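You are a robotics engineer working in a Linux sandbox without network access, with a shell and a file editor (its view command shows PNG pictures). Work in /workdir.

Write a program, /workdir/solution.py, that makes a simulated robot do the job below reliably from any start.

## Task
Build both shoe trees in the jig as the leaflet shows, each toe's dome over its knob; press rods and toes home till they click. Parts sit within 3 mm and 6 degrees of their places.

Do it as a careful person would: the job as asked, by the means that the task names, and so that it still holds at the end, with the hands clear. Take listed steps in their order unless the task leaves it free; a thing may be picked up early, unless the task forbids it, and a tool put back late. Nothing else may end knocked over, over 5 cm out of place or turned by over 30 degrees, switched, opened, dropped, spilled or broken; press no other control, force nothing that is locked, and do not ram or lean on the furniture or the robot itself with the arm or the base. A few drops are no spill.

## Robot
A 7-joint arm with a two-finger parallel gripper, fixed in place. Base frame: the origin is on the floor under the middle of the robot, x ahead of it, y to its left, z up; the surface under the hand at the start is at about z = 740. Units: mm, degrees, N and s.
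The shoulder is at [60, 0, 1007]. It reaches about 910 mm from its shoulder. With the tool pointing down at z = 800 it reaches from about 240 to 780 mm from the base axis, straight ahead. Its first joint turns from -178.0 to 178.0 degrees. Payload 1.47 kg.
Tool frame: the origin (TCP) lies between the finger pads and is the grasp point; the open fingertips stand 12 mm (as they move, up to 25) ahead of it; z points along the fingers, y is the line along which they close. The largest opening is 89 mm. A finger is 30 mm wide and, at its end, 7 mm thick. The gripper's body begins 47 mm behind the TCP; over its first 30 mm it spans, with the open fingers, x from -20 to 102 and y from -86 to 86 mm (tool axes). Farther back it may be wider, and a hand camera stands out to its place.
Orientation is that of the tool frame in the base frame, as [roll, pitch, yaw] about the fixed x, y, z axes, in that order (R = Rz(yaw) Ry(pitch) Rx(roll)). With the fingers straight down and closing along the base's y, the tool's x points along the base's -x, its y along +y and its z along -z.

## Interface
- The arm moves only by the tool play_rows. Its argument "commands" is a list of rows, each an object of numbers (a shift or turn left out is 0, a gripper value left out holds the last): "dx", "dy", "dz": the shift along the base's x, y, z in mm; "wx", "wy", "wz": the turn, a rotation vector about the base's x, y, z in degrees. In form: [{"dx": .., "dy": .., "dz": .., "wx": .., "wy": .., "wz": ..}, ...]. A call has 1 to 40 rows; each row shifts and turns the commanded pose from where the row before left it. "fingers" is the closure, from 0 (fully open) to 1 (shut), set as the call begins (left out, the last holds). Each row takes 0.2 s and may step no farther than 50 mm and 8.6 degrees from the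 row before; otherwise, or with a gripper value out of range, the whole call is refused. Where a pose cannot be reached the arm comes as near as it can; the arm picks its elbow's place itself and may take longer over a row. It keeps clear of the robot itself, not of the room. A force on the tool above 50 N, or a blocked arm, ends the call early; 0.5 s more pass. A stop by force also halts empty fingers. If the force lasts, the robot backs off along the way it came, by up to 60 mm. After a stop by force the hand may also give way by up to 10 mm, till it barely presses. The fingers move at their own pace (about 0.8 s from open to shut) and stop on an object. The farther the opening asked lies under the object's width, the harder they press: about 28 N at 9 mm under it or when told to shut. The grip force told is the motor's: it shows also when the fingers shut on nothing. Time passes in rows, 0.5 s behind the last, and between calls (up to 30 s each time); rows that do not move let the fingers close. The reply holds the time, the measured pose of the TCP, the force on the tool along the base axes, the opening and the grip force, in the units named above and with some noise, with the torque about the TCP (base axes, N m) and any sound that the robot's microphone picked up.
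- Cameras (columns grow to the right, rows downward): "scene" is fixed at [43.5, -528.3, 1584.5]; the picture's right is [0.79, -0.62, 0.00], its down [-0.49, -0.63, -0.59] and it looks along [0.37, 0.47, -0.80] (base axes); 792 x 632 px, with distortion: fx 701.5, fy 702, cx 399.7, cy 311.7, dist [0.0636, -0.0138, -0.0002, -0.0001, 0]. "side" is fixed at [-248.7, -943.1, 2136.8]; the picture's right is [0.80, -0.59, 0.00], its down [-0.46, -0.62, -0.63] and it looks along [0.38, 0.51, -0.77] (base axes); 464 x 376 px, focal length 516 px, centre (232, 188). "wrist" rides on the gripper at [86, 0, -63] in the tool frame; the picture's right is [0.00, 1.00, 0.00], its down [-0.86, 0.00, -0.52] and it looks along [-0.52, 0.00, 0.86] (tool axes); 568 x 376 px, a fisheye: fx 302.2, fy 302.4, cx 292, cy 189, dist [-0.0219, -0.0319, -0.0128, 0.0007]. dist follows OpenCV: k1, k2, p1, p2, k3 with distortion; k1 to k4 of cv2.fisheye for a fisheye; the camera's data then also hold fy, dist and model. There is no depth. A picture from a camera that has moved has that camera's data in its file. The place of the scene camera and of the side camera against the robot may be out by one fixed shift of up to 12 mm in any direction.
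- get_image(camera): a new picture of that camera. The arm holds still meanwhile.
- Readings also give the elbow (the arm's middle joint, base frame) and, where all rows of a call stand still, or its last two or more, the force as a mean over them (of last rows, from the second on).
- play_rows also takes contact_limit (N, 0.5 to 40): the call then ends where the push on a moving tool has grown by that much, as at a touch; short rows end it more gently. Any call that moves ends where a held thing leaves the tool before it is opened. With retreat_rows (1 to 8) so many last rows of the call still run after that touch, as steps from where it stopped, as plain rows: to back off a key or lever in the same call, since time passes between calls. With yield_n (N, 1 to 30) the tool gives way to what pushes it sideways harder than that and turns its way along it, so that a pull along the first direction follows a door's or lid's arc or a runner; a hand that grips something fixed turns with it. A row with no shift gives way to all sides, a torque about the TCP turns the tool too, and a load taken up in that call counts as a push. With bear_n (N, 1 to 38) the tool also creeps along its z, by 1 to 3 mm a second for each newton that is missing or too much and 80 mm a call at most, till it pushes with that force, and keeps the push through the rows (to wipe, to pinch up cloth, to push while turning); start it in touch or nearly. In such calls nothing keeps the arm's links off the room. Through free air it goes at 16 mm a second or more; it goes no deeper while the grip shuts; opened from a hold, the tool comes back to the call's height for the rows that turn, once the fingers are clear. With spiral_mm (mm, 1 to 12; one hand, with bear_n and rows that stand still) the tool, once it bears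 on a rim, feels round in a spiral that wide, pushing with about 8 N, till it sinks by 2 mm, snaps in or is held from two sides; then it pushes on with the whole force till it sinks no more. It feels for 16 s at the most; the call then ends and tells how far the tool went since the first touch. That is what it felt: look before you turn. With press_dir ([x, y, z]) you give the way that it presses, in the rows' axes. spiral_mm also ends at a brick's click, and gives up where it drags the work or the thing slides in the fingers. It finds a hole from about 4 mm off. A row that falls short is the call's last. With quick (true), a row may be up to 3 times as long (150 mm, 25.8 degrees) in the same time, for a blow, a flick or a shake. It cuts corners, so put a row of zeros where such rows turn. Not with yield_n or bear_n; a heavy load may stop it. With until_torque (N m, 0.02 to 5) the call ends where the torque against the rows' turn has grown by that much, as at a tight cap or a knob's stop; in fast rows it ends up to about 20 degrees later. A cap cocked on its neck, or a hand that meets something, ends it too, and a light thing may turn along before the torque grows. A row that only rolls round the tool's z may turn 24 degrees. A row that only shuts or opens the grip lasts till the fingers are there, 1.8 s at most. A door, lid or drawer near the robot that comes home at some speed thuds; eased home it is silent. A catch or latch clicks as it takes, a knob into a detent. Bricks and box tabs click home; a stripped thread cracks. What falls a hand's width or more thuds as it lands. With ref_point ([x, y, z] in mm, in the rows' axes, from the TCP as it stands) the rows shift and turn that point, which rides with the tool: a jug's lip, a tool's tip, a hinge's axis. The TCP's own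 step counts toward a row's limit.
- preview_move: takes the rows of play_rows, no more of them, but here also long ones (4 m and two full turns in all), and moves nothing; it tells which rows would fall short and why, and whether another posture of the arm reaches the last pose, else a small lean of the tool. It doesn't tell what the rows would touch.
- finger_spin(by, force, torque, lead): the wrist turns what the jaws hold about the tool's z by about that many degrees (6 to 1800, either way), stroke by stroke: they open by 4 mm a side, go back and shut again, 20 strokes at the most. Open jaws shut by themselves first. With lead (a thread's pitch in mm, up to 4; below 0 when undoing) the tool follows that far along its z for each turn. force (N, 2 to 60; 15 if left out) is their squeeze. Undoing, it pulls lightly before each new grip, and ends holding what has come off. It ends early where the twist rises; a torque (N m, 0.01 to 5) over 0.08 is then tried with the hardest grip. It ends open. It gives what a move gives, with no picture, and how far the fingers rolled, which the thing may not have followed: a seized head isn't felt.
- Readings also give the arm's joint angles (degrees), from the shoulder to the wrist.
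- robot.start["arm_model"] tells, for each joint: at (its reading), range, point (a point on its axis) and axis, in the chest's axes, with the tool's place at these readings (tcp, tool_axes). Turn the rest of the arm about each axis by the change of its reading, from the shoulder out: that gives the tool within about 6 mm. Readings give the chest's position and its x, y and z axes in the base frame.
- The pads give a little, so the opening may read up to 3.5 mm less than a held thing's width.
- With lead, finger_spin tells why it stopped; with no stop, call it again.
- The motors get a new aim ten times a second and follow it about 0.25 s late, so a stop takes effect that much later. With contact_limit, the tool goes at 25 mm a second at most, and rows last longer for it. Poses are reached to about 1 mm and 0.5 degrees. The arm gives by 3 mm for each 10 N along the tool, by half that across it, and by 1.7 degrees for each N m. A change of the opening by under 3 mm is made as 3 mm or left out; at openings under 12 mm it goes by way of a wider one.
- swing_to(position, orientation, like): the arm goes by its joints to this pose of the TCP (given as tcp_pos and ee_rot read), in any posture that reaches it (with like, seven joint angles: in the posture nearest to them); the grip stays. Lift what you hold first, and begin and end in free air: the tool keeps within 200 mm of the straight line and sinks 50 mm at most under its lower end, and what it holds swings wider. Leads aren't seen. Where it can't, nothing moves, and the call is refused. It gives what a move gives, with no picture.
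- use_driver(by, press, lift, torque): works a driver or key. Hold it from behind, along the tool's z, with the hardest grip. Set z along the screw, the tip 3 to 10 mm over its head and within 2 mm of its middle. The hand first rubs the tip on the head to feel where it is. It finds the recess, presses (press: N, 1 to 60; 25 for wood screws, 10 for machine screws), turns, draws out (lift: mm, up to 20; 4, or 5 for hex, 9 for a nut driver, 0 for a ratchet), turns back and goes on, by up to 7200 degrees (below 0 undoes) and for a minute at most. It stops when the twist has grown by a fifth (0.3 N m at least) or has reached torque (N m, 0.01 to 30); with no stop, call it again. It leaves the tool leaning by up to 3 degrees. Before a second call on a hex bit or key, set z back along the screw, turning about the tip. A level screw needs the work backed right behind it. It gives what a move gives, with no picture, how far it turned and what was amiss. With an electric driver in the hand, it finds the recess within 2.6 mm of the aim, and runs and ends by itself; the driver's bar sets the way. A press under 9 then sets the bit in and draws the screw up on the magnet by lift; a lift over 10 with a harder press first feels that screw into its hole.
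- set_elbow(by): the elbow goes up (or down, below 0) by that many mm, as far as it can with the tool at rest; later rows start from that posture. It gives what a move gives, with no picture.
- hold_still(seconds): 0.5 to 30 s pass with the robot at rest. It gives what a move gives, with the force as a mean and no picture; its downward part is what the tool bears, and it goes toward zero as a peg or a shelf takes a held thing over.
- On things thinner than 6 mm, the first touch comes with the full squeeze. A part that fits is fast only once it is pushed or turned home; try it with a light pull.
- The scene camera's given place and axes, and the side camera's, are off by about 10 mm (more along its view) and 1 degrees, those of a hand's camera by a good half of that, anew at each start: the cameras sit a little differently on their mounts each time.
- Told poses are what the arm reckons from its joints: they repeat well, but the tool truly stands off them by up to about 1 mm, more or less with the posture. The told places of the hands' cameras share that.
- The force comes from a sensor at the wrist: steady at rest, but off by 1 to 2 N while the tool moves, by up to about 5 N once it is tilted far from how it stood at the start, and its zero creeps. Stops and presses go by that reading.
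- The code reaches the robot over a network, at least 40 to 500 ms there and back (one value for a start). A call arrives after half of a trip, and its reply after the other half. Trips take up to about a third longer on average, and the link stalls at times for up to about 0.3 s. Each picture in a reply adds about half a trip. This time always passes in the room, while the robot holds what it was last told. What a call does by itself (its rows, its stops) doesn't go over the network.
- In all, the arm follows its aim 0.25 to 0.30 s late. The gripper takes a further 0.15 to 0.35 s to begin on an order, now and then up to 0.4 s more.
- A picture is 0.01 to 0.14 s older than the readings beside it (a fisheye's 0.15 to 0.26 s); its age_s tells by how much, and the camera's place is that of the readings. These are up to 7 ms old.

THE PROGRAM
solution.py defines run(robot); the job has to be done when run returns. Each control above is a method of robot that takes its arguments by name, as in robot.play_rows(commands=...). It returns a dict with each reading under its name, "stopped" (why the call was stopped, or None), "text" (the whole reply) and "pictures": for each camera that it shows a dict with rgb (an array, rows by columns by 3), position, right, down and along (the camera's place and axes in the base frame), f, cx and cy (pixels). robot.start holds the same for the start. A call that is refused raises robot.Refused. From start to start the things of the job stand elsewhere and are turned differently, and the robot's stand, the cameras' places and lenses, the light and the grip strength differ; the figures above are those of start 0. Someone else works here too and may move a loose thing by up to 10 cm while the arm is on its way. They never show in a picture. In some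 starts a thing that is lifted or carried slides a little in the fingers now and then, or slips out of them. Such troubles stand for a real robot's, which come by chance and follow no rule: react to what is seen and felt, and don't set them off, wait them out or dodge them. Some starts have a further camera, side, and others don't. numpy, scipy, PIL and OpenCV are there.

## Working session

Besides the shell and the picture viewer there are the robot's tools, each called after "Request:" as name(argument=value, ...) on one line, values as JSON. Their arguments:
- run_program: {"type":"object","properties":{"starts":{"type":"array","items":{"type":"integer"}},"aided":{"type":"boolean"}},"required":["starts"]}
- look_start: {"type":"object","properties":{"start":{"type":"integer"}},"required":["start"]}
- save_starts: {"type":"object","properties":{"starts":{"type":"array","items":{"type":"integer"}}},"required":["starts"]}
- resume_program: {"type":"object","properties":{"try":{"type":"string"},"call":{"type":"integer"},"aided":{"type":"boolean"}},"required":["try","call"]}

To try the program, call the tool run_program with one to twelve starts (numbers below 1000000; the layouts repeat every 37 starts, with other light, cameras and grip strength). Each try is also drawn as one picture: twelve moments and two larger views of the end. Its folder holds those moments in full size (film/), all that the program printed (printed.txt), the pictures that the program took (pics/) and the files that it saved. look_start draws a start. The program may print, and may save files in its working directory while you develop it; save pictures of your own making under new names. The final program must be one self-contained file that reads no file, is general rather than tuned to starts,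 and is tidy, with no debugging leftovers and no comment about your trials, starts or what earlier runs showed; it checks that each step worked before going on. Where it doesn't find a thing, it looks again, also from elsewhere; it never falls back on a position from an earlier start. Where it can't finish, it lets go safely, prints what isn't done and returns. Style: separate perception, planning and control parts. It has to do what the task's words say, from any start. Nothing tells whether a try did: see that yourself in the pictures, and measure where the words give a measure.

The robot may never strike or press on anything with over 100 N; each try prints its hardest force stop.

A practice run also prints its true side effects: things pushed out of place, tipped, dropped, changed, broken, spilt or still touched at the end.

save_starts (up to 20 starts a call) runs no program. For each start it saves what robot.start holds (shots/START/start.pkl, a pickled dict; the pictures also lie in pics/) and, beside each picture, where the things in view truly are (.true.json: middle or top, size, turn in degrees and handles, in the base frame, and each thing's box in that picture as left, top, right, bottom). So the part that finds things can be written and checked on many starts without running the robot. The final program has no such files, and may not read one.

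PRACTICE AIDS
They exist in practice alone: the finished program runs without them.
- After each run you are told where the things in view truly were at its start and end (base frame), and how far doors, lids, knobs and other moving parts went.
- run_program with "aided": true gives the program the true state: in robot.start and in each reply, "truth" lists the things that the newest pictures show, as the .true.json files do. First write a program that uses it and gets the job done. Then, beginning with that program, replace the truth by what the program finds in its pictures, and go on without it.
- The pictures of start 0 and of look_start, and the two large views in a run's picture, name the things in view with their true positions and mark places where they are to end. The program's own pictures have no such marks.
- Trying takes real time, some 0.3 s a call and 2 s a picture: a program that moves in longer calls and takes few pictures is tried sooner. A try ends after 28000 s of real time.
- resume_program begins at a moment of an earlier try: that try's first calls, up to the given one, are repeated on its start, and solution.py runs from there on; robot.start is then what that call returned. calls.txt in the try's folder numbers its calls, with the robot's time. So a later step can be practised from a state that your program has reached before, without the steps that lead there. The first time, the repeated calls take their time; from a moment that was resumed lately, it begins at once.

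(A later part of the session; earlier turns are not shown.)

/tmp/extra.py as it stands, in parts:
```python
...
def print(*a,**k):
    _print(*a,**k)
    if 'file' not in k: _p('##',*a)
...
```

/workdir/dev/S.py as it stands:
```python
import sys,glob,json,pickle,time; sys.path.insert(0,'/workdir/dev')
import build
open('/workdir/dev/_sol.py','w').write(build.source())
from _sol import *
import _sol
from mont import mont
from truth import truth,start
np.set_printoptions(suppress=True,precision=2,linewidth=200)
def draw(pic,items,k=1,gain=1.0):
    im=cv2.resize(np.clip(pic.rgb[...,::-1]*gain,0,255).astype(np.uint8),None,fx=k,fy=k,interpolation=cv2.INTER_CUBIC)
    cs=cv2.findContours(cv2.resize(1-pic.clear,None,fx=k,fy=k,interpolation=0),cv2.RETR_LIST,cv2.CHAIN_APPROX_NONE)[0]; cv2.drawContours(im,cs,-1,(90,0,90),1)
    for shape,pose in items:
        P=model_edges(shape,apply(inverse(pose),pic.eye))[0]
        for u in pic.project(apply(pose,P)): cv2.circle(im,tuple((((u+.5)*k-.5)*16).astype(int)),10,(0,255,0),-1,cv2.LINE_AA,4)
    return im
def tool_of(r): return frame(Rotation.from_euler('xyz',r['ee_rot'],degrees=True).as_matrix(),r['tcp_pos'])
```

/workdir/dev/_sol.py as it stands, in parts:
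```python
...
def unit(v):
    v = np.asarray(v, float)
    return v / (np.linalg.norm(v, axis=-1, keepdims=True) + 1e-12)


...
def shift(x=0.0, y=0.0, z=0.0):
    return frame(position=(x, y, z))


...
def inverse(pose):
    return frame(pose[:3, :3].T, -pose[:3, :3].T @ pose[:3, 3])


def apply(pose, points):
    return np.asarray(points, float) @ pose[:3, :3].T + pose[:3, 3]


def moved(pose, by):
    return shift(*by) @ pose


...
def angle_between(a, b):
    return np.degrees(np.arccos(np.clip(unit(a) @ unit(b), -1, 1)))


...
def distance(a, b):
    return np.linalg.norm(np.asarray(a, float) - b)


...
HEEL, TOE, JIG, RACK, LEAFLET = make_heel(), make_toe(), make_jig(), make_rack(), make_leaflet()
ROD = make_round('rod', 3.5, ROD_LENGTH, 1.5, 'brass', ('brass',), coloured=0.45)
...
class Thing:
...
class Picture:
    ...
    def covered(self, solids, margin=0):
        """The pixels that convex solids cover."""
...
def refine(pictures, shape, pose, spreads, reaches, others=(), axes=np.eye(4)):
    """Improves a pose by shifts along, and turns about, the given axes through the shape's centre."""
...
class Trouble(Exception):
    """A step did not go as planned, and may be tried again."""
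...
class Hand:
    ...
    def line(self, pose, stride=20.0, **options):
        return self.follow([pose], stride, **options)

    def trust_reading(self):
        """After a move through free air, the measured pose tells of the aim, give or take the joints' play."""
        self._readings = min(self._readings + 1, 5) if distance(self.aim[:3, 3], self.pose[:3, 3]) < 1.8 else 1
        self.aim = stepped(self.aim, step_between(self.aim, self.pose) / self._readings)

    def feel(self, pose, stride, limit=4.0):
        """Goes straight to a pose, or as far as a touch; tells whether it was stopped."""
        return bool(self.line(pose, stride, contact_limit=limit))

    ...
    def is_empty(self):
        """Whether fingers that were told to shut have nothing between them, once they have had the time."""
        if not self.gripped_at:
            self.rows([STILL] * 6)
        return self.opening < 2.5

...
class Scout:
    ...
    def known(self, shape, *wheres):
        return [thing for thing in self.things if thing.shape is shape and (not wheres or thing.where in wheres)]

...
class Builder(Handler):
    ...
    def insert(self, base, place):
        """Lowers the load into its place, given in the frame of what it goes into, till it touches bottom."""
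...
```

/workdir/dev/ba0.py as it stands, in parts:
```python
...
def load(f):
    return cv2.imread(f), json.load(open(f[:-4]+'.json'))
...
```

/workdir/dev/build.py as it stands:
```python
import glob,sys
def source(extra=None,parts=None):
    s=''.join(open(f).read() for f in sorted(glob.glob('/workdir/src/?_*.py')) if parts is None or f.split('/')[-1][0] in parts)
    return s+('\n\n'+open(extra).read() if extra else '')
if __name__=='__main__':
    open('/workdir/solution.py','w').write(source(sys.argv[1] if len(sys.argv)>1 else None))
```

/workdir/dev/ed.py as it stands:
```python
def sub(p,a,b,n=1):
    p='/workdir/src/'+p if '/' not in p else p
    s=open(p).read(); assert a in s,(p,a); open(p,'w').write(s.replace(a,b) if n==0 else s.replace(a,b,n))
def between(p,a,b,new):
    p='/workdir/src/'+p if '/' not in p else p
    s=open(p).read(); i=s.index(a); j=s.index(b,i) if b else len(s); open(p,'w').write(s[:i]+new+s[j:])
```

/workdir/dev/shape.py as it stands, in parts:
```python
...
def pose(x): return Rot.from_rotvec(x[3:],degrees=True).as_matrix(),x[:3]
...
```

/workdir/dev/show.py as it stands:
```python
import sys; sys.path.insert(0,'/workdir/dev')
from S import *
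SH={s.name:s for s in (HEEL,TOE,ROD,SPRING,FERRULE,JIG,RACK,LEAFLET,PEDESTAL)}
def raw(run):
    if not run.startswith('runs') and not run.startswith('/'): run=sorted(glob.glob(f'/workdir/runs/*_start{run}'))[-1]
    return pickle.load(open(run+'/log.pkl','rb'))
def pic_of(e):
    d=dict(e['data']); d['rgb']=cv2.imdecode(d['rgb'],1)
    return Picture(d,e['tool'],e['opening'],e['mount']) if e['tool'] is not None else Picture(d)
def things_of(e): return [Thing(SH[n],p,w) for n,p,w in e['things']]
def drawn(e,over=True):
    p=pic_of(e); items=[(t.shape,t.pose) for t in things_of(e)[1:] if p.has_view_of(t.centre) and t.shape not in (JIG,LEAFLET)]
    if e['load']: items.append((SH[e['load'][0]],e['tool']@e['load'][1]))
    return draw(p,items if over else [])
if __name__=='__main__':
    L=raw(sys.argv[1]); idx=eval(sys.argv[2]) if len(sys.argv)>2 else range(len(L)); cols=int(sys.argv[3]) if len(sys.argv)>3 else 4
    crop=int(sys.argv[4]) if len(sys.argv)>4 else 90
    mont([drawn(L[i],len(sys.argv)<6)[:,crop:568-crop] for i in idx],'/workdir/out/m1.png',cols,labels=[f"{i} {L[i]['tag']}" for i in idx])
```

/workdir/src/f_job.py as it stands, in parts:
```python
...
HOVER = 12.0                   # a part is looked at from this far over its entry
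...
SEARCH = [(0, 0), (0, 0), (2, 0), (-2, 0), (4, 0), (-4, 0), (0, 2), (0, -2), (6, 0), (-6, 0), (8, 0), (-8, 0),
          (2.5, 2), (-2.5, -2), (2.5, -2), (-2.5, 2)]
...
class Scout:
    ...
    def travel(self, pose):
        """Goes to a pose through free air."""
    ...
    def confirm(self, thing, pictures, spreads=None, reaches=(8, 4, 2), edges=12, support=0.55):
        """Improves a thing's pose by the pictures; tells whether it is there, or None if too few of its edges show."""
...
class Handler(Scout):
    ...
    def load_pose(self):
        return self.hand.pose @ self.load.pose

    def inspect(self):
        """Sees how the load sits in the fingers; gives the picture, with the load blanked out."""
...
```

View /workdir/out/m1.png

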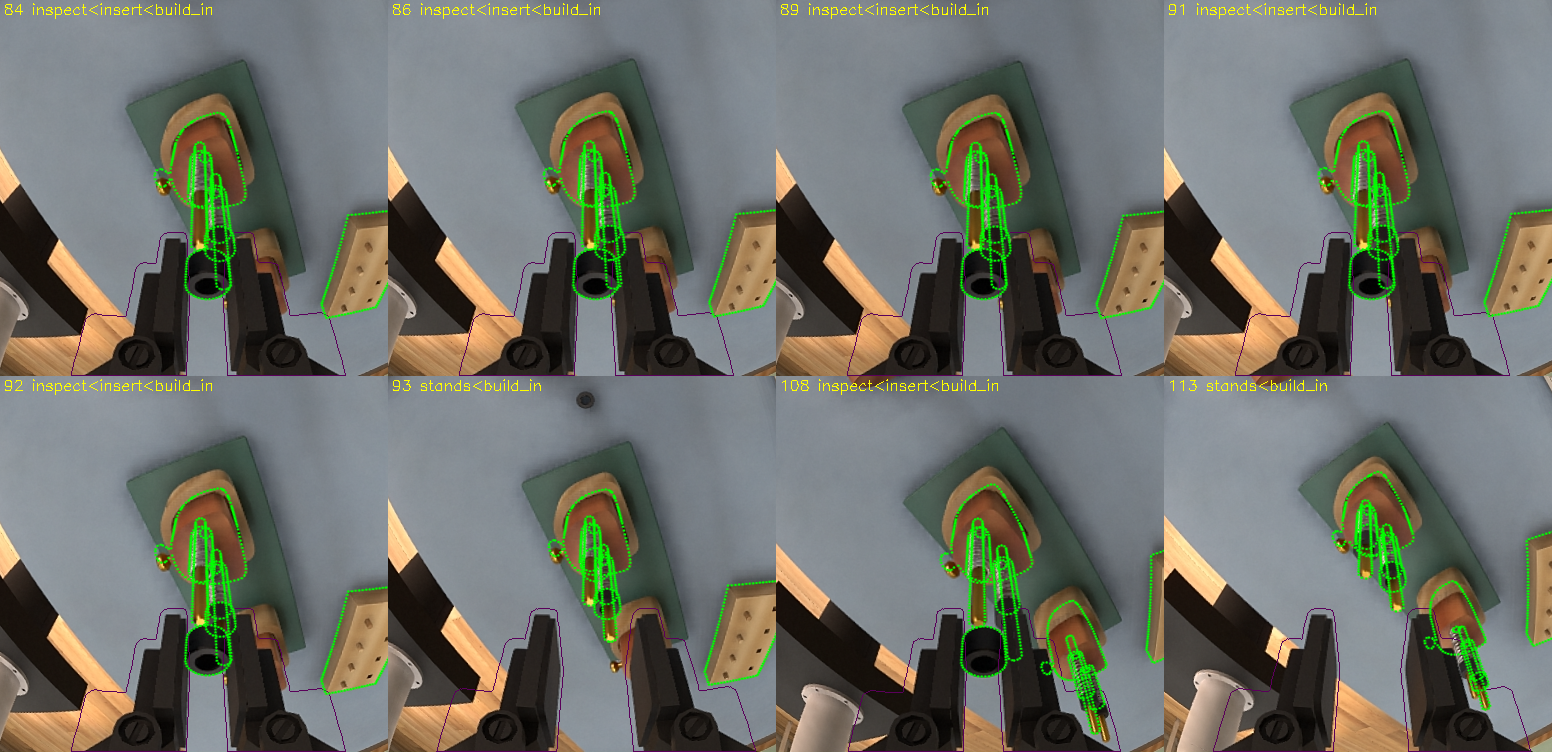

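```bash
cd /workdir && ls -d runs/*/log.pkl | sed 's/runs\///;s/_start.*//' | sort | uniq -c | tr '\n' ' '; cat > /tmp/t_drift.py <<'E'
import sys; sys.path.insert(0,'/workdir/dev')
from show import *
from multiprocessing import Pool
def rig():
    solids=HEEL.solids+[(apply(shift(x,0,29),ROD.points),'brass') for x in (-14,14)]
    return solids
def one(run):
    L=raw(run); out=[]; frozen=None; prev=None
    for i,e in enumerate(L[:-1]):
        if not e['truth'] or not e['load'] or e['load'][0] not in('spring','ferrule') or not e['tag'].startswith('inspect<insert'): continue
        T=e['truth']['things'] if isinstance(e['truth'],dict) else e['truth']
        K=things_of(e); heels=[t for t in K if t.shape is HEEL]; after=[t for t in things_of(L[i+1]) if t.shape is HEEL]
        if frozen is None: frozen=[h.pose for h in heels]
        lp=e['tool']@e['load'][1]
        k,x=min(((k,x) for k in range(2) for x in (-14,14)),key=lambda kx:distance(apply(heels[kx[0]].pose,(kx[1],0,0))[:2],lp[:2,3]))
        rods=[np.array(t['centre'],float) for t in T if t['name']=='brass rod' and distance(t['centre'][:2],lp[:2,3])<12]
        ld=[np.array(t['centre'],float) for t in T if t['name'] in('coil spring','spring ferrule') and distance(t['centre'],lp[:3,3])<6]
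        if not rods or not ld: continue
        true=rods[0][:2]-(ld[0][:2]-lp[:2,3])
        cur=apply(after[k].pose,(x,0,0))[:2]; fr=apply(frozen[k],(x,0,0))[:2]
        first=prev!=(k,x,e['load'][0]); prev=(k,x,e['load'][0])
        # the rod itself, from the frozen place
        p=pic_of(e); p.clear[p.covered(Thing(SH[e['load'][0]],lp).solids,4)]=0
        rod=frozen[k]@shift(x,0,29); others=[t for t in K if not(t.shape is ROD and distance(t.centre,rod[:3,3])<8)]
        rp,fit=refine([p],ROD,rod,(1,1,0.1,0.05,0.05,0.01),(5,3,2),others)
        out.append((run,i,e['load'][0],first,distance(cur,true),distance(fr,true),distance(rp[:2,3],true),fit.support,fit.sought))
    return out
runs=[r[:-8] for r in sorted(glob.glob('runs/*/log.pkl')) if r[5:8] in sys.argv[1:]]
R=[o for r in Pool(2).imap(one,runs) for o in r]; pickle.dump(R,open('/tmp/drift.pkl','wb'))
for n in('spring','ferrule'):
    A=np.array([r[4:] for r in R if r[2]==n and r[3]]); print(n,len(A),'retries',sum(r[2]==n and not r[3] for r in R))
    for j,name in enumerate(('current','frozen','rod','support','sought')): print('  ',name,np.percentile(A[:,j],(5,50,90,97,100)).round(2))
print([(r[0][-12:],r[1],r[2],*np.round(r[4:7],1)) for r in R if r[3] and max(r[4:7])>2.1])
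E
python3 /tmp/t_drift.py 037 041 2>&1 | sed 's/np.float64//g'
```

```text
      3 007       3 008       1 009       1 010       1 011       1 012       1 013       1 014       2 015       8 016       5 017       2 018       2 019       8 020       4 022       4 023       5 024       2 025       7 026      10 028       6 029      10 030       1 032       1 033       4 034       2 036      12 037       1 038      12 039       1 040      12 041 spring 91 retries 3
   current [0.16 0.73 1.48 1.6  3.33]
   frozen [0.14 0.75 1.52 1.9  2.7 ]
   rod [0.2  0.69 1.28 1.71 2.39]
   support [0.89 0.98 1.   1.   1.  ]
   sought [50.  68.  71.  72.3 92. ]
ferrule 92 retries 27
   current [0.32 0.68 1.39 1.91 3.82]
   frozen [0.21 0.81 1.55 1.88 2.33]
   rod [0.23 0.75 1.42 1.72 2.1 ]
   support [0.83 0.94 0.98 0.99 1.  ]
   sought [30.55 36.   42.   45.   48.  ]
[('037_start224', 79, 'ferrule', (2.4), (1.1), (0.2)), ('037_start225', 59, 'spring', (1.6), (2.3), (2.4)), ('037_start226', 179, 'ferrule', (1.3), (1.8), (2.1)), ('037_start231', 79, 'ferrule', (1.5), (2.3), (1.8)), ('041_start248', 49, 'spring', (2.5), (1.0), (0.9)), ('041_start249', 81, 'ferrule', (3.8), (0.4), (0.2)), ('041_start253', 48, 'spring', (3.3), (2.7), (2.4)), ('041_start253', 65, 'ferrule', (2.8), (0.7), (0.3))]
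```

```bash
cd /workdir && python3 - <<'E'
s=open('/tmp/t_drift.py').read()
s=s.replace("        out.append((run,i,e['load'][0],first,distance(cur,true),distance(fr,true),distance(rp[:2,3],true),fit.support,fit.sought))",
"""        known=min((t for t in K if t.shape is ROD),key=lambda t:distance(t.centre,rod[:3,3])); top=lambda q:apply(q,(0,0,54))[:2]
        kp,_=refine([p],ROD,known.pose,(1,1,0.2,0.1,0.1,0.01),(5,3,2),others)
        cp=rod
        for _ in range(6): cp,_f=refine([p],ROD,cp,(2,2,0.2,0.1,0.1,2),(5,3,2),others)
        out.append((run,i,e['load'][0],first,distance(cur,true),distance(fr,true),distance(rp[:2,3],true),distance(top(known.pose),true),distance(top(kp),true),distance(top(cp),true),known.pose[2,3]-855,angle_between(known.pose[:3,2],Z)))""")
s=s.replace("('current','frozen','rod','support','sought')","('current','frozen','rod','asis','asis+ref','6 times','z','tilt')").replace("r[4:7]","r[4:10]").replace(">2.1",">2.4")
open('/tmp/t_drift.py','w').write(s)
E
python3 /tmp/t_drift.py 037 041 036 034 030 028 2>&1 | sed 's/np.float64//g; s/[()]//g'
```

```text
spring 189 retries 19
   current [0.2  0.72 1.39 1.62 3.33]
   frozen [0.2  0.8  1.54 1.91 2.7 ]
   rod [0.25 0.72 1.31 1.91 2.39]
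   asis [0.22 0.87 1.62 2.28 2.86]
   asis+ref [0.2  0.8  1.45 2.   2.7 ]
   6 times [0.39 1.92 3.53 4.62 5.85]
   z [-1.18 -0.37  0.35  0.81  2.07]
   tilt [0.06 0.16 0.31 0.38 0.5 ]
ferrule 184 retries 121
   current [0.22 0.67 1.36 1.76 3.82]
   frozen [0.18 0.84 1.52 1.88 2.33]
   rod [0.21 0.76 1.44 1.82 2.67]
   asis [0.27 0.83 1.63 1.91 2.44]
   asis+ref [0.24 0.75 1.37 1.76 2.7 ]
   6 times [0.34 1.5  2.9  3.58 5.86]
   z [-1.18 -0.36  0.36  0.84  2.07]
   tilt [0.06 0.16 0.31 0.39 0.5 ]
['/028_start75', 59, 'spring', 0.8, 0.7, 0.7, 0.7, 0.8, 3.2, '/028_start75', 64, 'ferrule', 1.3, 1.5, 1.3, 1.0, 1.0, 3.4, '/028_start76', 69, 'ferrule', 0.7, 1.4, 1.0, 1.3, 0.9, 3.2, '/028_start77', 59, 'spring', 0.6, 0.4, 0.6, 0.8, 0.8, 2.5, '/028_start77', 74, 'ferrule', 0.7, 1.3, 1.0, 2.1, 1.3, 2.9, '/028_start78', 49, 'spring', 1.0, 1.7, 1.7, 1.8, 1.9, 4.0, '/028_start78', 54, 'spring', 0.4, 0.9, 1.0, 0.2, 0.3, 2.4, '/028_start79', 44, 'spring', 0.7, 0.8, 1.2, 0.8, 1.0, 2.8, '/028_start79', 49, 'spring', 0.9, 1.4, 1.6, 0.7, 0.7, 5.9, '/028_start79', 54, 'spring', 1.0, 0.6, 0.8, 0.9, 0.9, 3.4, '/028_start80', 53, 'spring', 0.5, 0.9, 0.5, 1.4, 0.2, 3.5, '/028_start80', 58, 'spring', 0.4, 1.2, 1.0, 1.0, 0.9, 2.6, '/028_start80', 73, 'ferrule', 1.4, 2.0, 2.2, 2.4, 2.4, 4.6, '/028_start80', 78, 'ferrule', 1.4, 1.9, 1.8, 1.7, 1.7, 3.3, '/028_start81', 53, 'spring', 0.3, 0.2, 0.2, 0.5, 0.2, 3.1, '/028_start81', 78, 'ferrule', 0.3, 0.9, 1.2, 0.7, 0.3, 2.5, '/028_start82', 63, 'ferrule', 0.3, 0.4, 0.6, 0.3, 0.3, 2.6, '/028_start82', 79, 'ferrule', 0.9, 0.9, 0.7, 1.0, 1.0, 2.9, '/030_start87', 44, 'spring', 0.4, 0.3, 0.4, 0.2, 0.0, 2.6, '/030_start87', 49, 'spring', 0.6, 0.9, 0.7, 0.9, 0.6, 3.1, '/030_start87', 54, 'spring', 0.5, 0.3, 0.5, 0.8, 0.8, 4.0, '/030_start87', 59, 'spring', 0.5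, 1.1, 0.5, 0.8, 0.9, 3.5, '/030_start87', 64, 'ferrule', 0.7, 1.6, 1.8, 1.3, 1.3, 3.3, '/030_start87', 90, 'ferrule', 0.4, 1.0, 0.8, 0.5, 0.4, 2.8, '/030_start89', 49, 'spring', 0.8, 0.5, 0.9, 0.8, 1.1, 4.4, '/030_start89', 59, 'spring', 0.2, 0.6, 0.4, 0.3, 0.4, 3.1, '/030_start90', 51, 'spring', 1.1, 0.5, 0.5, 1.4, 1.3, 3.0, '/030_start90', 66, 'spring', 0.7, 0.2, 0.9, 1.0, 0.8, 3.8, '/030_start91', 44, 'spring', 1.8, 1.8, 1.8, 2.9, 2.6, 0.6, '/030_start91', 54, 'spring', 0.4, 1.4, 0.8, 0.9, 0.2, 3.1, '/030_start91', 59, 'spring', 0.3, 0.9, 0.5, 0.8, 0.7, 2.6, '/030_start91', 64, 'ferrule', 1.0, 0.7, 0.7, 1.7, 1.4, 3.5, '/030_start91', 85, 'ferrule', 0.7, 1.3, 0.8, 0.9, 0.9, 2.6, '/030_start92', 54, 'spring', 0.7, 1.2, 1.1, 0.8, 0.6, 3.1, '/030_start93', 49, 'spring', 1.6, 1.9, 2.0, 2.5, 2.7, 0.9, '/030_start93', 54, 'spring', 0.3, 0.9, 1.1, 1.0, 1.1, 5.3, '/030_start94', 61, 'spring', 0.8, 0.7, 0.9, 1.9, 1.6, 5.7, '/030_start94', 66, 'spring', 0.6, 1.3, 1.3, 1.2, 1.3, 4.6, '/030_start96', 49, 'spring', 0.7, 0.4, 0.5, 0.7, 0.4, 4.0, '/030_start96', 54, 'spring', 1.4, 1.7, 1.3, 1.6, 0.5, 4.1, '/030_start96', 74, 'ferrule', 0.5, 0.6, 1.3, 1.4, 0.4, 5.2, '/030_start96', 79, 'ferrule', 0.9, 0.1, 0.4, 0.3, 0.6, 3.4, '034_start119', 91, 'spring', 0.8, 1.0, 1.2, 0.8, 1.0, 2.5, '034_start119', 120, 'spring', 0.3, 0.3, 0.7, 0.6, 0.9, 4.7, '034_start119', 224, 'ferrule', 0.5, 0.2, 2.7, 0.6, 2.7, 4.6, '034_start120', 97, 'ferrule', 1.0, 1.7, 2.0, 1.9, 1.8, 2.4, '/034_start98', 62, 'spring', 0.9, 0.9, 1.1, 0.9, 1.0, 2.7, '/034_start98', 72, 'spring', 1.0, 1.9, 2.1, 1.9, 2.1, 4.6, '/034_start98', 92, 'ferrule', 1.2, 1.7, 1.8, 1.6, 1.7, 3.8, '036_start214', 52, 'spring', 1.0, 0.8, 0.8, 1.2, 1.3, 2.9, '036_start214', 57, 'spring', 0.6, 1.9, 0.6, 0.6, 0.4, 2.5, '036_start214', 67, 'spring',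 1.7, 1.5, 1.6, 1.5, 1.6, 3.2, '036_start214', 89, 'ferrule', 1.1, 1.0, 1.0, 1.4, 0.9, 2.7, '036_start217', 86, 'spring', 2.1, 2.5, 2.2, 2.8, 2.4, 2.2, '037_start217', 63, 'ferrule', 0.9, 1.2, 0.9, 1.7, 1.3, 5.9, '037_start222', 43, 'spring', 1.3, 1.4, 1.3, 1.1, 1.1, 4.5, '037_start222', 48, 'spring', 0.7, 0.7, 0.9, 0.6, 0.8, 2.6, '037_start222', 58, 'spring', 1.3, 1.7, 1.2, 1.4, 1.3, 5.4, '037_start223', 44, 'spring', 1.1, 0.8, 0.8, 0.3, 0.5, 3.6, '037_start223', 49, 'spring', 0.6, 0.6, 0.6, 0.4, 0.3, 2.7, '037_start223', 54, 'spring', 0.4, 0.4, 0.9, 0.9, 1.0, 3.8, '037_start223', 59, 'spring', 0.9, 0.2, 0.7, 0.8, 0.7, 2.5, '037_start224', 49, 'spring', 0.7, 0.6, 0.4, 0.8, 0.6, 4.3, '037_start224', 74, 'ferrule', 0.4, 0.3, 0.4, 0.5, 0.4, 2.4, '037_start224', 79, 'ferrule', 2.4, 1.1, 0.2, 1.4, 0.4, 2.6, '037_start225', 59, 'spring', 1.6, 2.3, 2.4, 1.8, 1.9, 3.2, '037_start225', 69, 'ferrule', 1.3, 1.2, 1.3, 1.3, 1.4, 3.0, '037_start226', 49, 'spring', 0.7, 0.4, 0.6, 0.7, 0.7, 2.7, '037_start226', 179, 'ferrule', 1.3, 1.8, 2.1, 2.3, 1.4, 2.5, '037_start227', 49, 'spring', 0.8, 0.6, 0.7, 0.8, 0.5, 3.4, '037_start228', 89, 'ferrule', 0.6, 0.2, 0.6, 0.6, 0.9, 3.2, '037_start229', 43, 'spring', 1.4, 1.9, 1.9, 1.4, 1.2, 2.8, '037_start230', 48, 'spring', 1.6, 0.5, 0.3, 0.2, 0.3, 3.3, '037_start230', 53, 'spring', 1.0, 1.5, 0.8, 2.2, 1.7, 3.7, '041_start244', 90, 'ferrule', 1.3, 0.4, 0.7, 0.3, 0.7, 3.6, '041_start246', 54, 'spring', 0.5, 0.9, 0.6, 1.0, 0.6, 2.7, '041_start247', 72, 'spring', 0.9, 0.7, 0.6, 0.4, 0.1, 2.4, '041_start247', 92, 'ferrule', 0.7, 0.6, 0.8, 0.3, 0.3, 3.1, '041_start248', 44, 'spring', 0.2, 0.1, 0.5, 0.5, 0.8, 2.5, '041_start248', 49, 'spring', 2.5, 1.0, 0.9, 0.9, 0.6, 2.3, '041_start248', 55, 'spring', 1.1, 0.9, 1.1, 1.2, 1.3, 2.8, '041_start248', 60,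 'spring', 0.8, 0.6, 0.8, 0.3, 0.4, 3.3, '041_start248', 65, 'ferrule', 0.9, 0.5, 0.6, 0.9, 0.9, 3.2, '041_start248', 70, 'ferrule', 0.9, 0.8, 0.6, 0.5, 0.7, 2.5, '041_start249', 54, 'spring', 0.6, 0.6, 0.7, 0.5, 0.7, 2.5, '041_start249', 81, 'ferrule', 3.8, 0.4, 0.2, 0.2, 0.3, 0.3, '041_start250', 49, 'spring', 0.6, 1.6, 1.3, 1.4, 1.2, 2.5, '041_start250', 54, 'spring', 0.7, 1.1, 1.1, 1.0, 0.7, 3.5, '041_start250', 64, 'ferrule', 0.7, 1.2, 1.3, 1.1, 1.2, 2.6, '041_start250', 69, 'ferrule', 1.5, 2.1, 2.1, 1.9, 1.9, 2.9, '041_start251', 54, 'spring', 1.6, 1.6, 1.4, 2.4, 1.5, 1.4, '041_start251', 59, 'spring', 1.3, 0.6, 0.5, 0.4, 0.3, 2.6, '041_start253', 48, 'spring', 3.3, 2.7, 2.4, 2.6, 2.4, 1.1, '041_start253', 65, 'ferrule', 2.8, 0.7, 0.3, 1.2, 0.6, 1.1, '041_start254', 48, 'spring', 0.2, 0.4, 0.7, 0.7, 0.9, 4.0, '041_start254', 53, 'spring', 0.3, 0.0, 0.3, 0.4, 0.3, 3.0, '041_start255', 59, 'spring', 0.8, 0.6, 0.8, 0.6, 0.6, 3.4]
```

```bash
cd /workdir && python3 - <<'E'
s=open('/tmp/t_drift.py').read()
i=s.index("        rod=frozen[k]@"); j=s.index("    return out")
s=s[:i]+"""        others=[t for t in K if t is not heels[k]]; errs=[]
        for sp in ((2,2,.2,.1,.1,2),(1,1,.2,.1,.1,1),(.5,.5,.2,.1,.1,.5),(.3,.3,.1,.05,.05,.3)):
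            hp,fit=refine([p],HEEL,frozen[k],sp,(5,3,2),others)
            errs.append(distance(apply(hp if fit.sought>=55 and fit.support>.55 else frozen[k],(x,0,0))[:2],true))
        out.append((run,i,e['load'][0],first,distance(cur,true),distance(fr,true),*errs))
"""+s[j:s.index("for n in('spring'")]+"""
A=np.array([r[4:] for r in R if r[3]])
for j,name in enumerate(('current','frozen','2','1','.5','.3')): print('  ',name,np.percentile(A[:,j],(50,90,97,99,100)).round(2))
import collections; print(collections.Counter(r[0][5:]+r[2][0] for r in R if not r[3]))
"""
open('/tmp/t_drift.py','w').write(s)
E
python3 /tmp/t_drift.py 037 041 036 034 030 028 2>&1 | tail -8
```

```text
   current [0.69 1.39 1.7  2.39 3.82]
   frozen [0.82 1.53 1.91 2.25 2.7 ]
   2 [0.68 1.4  1.69 1.92 2.84]
   1 [0.67 1.37 1.67 1.85 2.89]
   .5 [0.68 1.4  1.72 1.88 2.78]
   .3 [0.71 1.43 1.75 1.92 2.7 ]
Counter({'034_start119f': 94, '041_start249f': 18, '034_start119s': 16, '037_start224f': 7, '041_start253s': 2, '041_start248s': 1, '041_start250f': 1, '041_start251f': 1})
```

```bash
cd /workdir && python3 - <<'E'
import sys; sys.path.insert(0,'dev')
from ed import *
between('f_job.py',"        place = inverse(base.pose) @ tools[0] @ load.pose\n","        hand.gripped_at = None\n        raise Trouble('it did not go in')",'''        goal, known = tools[0] @ load.pose, base.pose
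        place, closing = inverse(known) @ goal, unit(tools[0, :3, 1] * (1, 1, 0))

        def tool_at(height, along=0, across=0):
            return moved(goal @ inverse(load.pose), height * Z + along * np.cross(closing, Z) + across * closing)

        self.travel(tool_at(entry + HOVER))
        for aside in SEARCH:
            picture = self.inspect()
            if load.shape is not TOE:
                self.confirm(base, [picture], (2, 2, 0.2, 0.1, 0.1, 2), (5, 3, 2), edges=55)
            goal = base.pose @ place
            if load.shape is not ROD:        # only a bare heel shows well enough for the fit to be built on
                base.pose = known
            hand.line(tool_at(entry + HOVER - 3, *aside), 5)
            hand.trust_reading()
            if not hand.feel(tool_at(entry - 9, *aside), 1.2) and not hand.feel(tool_at(7, *aside), 4):
                hand.feel(tool_at(-6, *aside), 1.2)
            if (self.load_pose() - goal)[2, 3] < entry - 7 or hand.is_empty():
                return
            hand.line(tool_at(entry + HOVER), 5)
''')
E
sed -n '/def insert/,/did not go in/p' src/f_job.py; awk 'length>120' src/*.py; python3 dev/build.py dev/log.py
```

```text
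    def insert(self, base, place):
        """Lowers the load into its place, given in the frame of what it goes into, till it touches bottom."""
        hand, load = self.hand, self.load
        entry = PARTS[load.shape].entry
        costs, tools = self.planner().leaving(load.shape, load.pose, load.grip, [base.pose @ place], entry + HOVER)
        if np.isinf(costs[0]) or not load.grip.fits:
            self.put_away()
            raise Trouble('it cannot be built in as it is gripped')
        goal, known = tools[0] @ load.pose, base.pose
        place, closing = inverse(known) @ goal, unit(tools[0, :3, 1] * (1, 1, 0))

        def tool_at(height, along=0, across=0):
            return moved(goal @ inverse(load.pose), height * Z + along * np.cross(closing, Z) + across * closing)

        self.travel(tool_at(entry + HOVER))
        for aside in SEARCH:
            picture = self.inspect()
            if load.shape is not TOE:
                self.confirm(base, [picture], (2, 2, 0.2, 0.1, 0.1, 2), (5, 3, 2), edges=55)
            goal = base.pose @ place
            if load.shape is not ROD:        # only a bare heel shows well enough for the fit to be built on
                base.pose = known
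            hand.line(tool_at(entry + HOVER - 3, *aside), 5)
            hand.trust_reading()
            if not hand.feel(tool_at(entry - 9, *aside), 1.2) and not hand.feel(tool_at(7, *aside), 4):
                hand.feel(tool_at(-6, *aside), 1.2)
            if (self.load_pose() - goal)[2, 3] < entry - 7 or hand.is_empty():
                return
            hand.line(tool_at(entry + HOVER), 5)
        hand.gripped_at = None
        raise Trouble('it did not go in')
```

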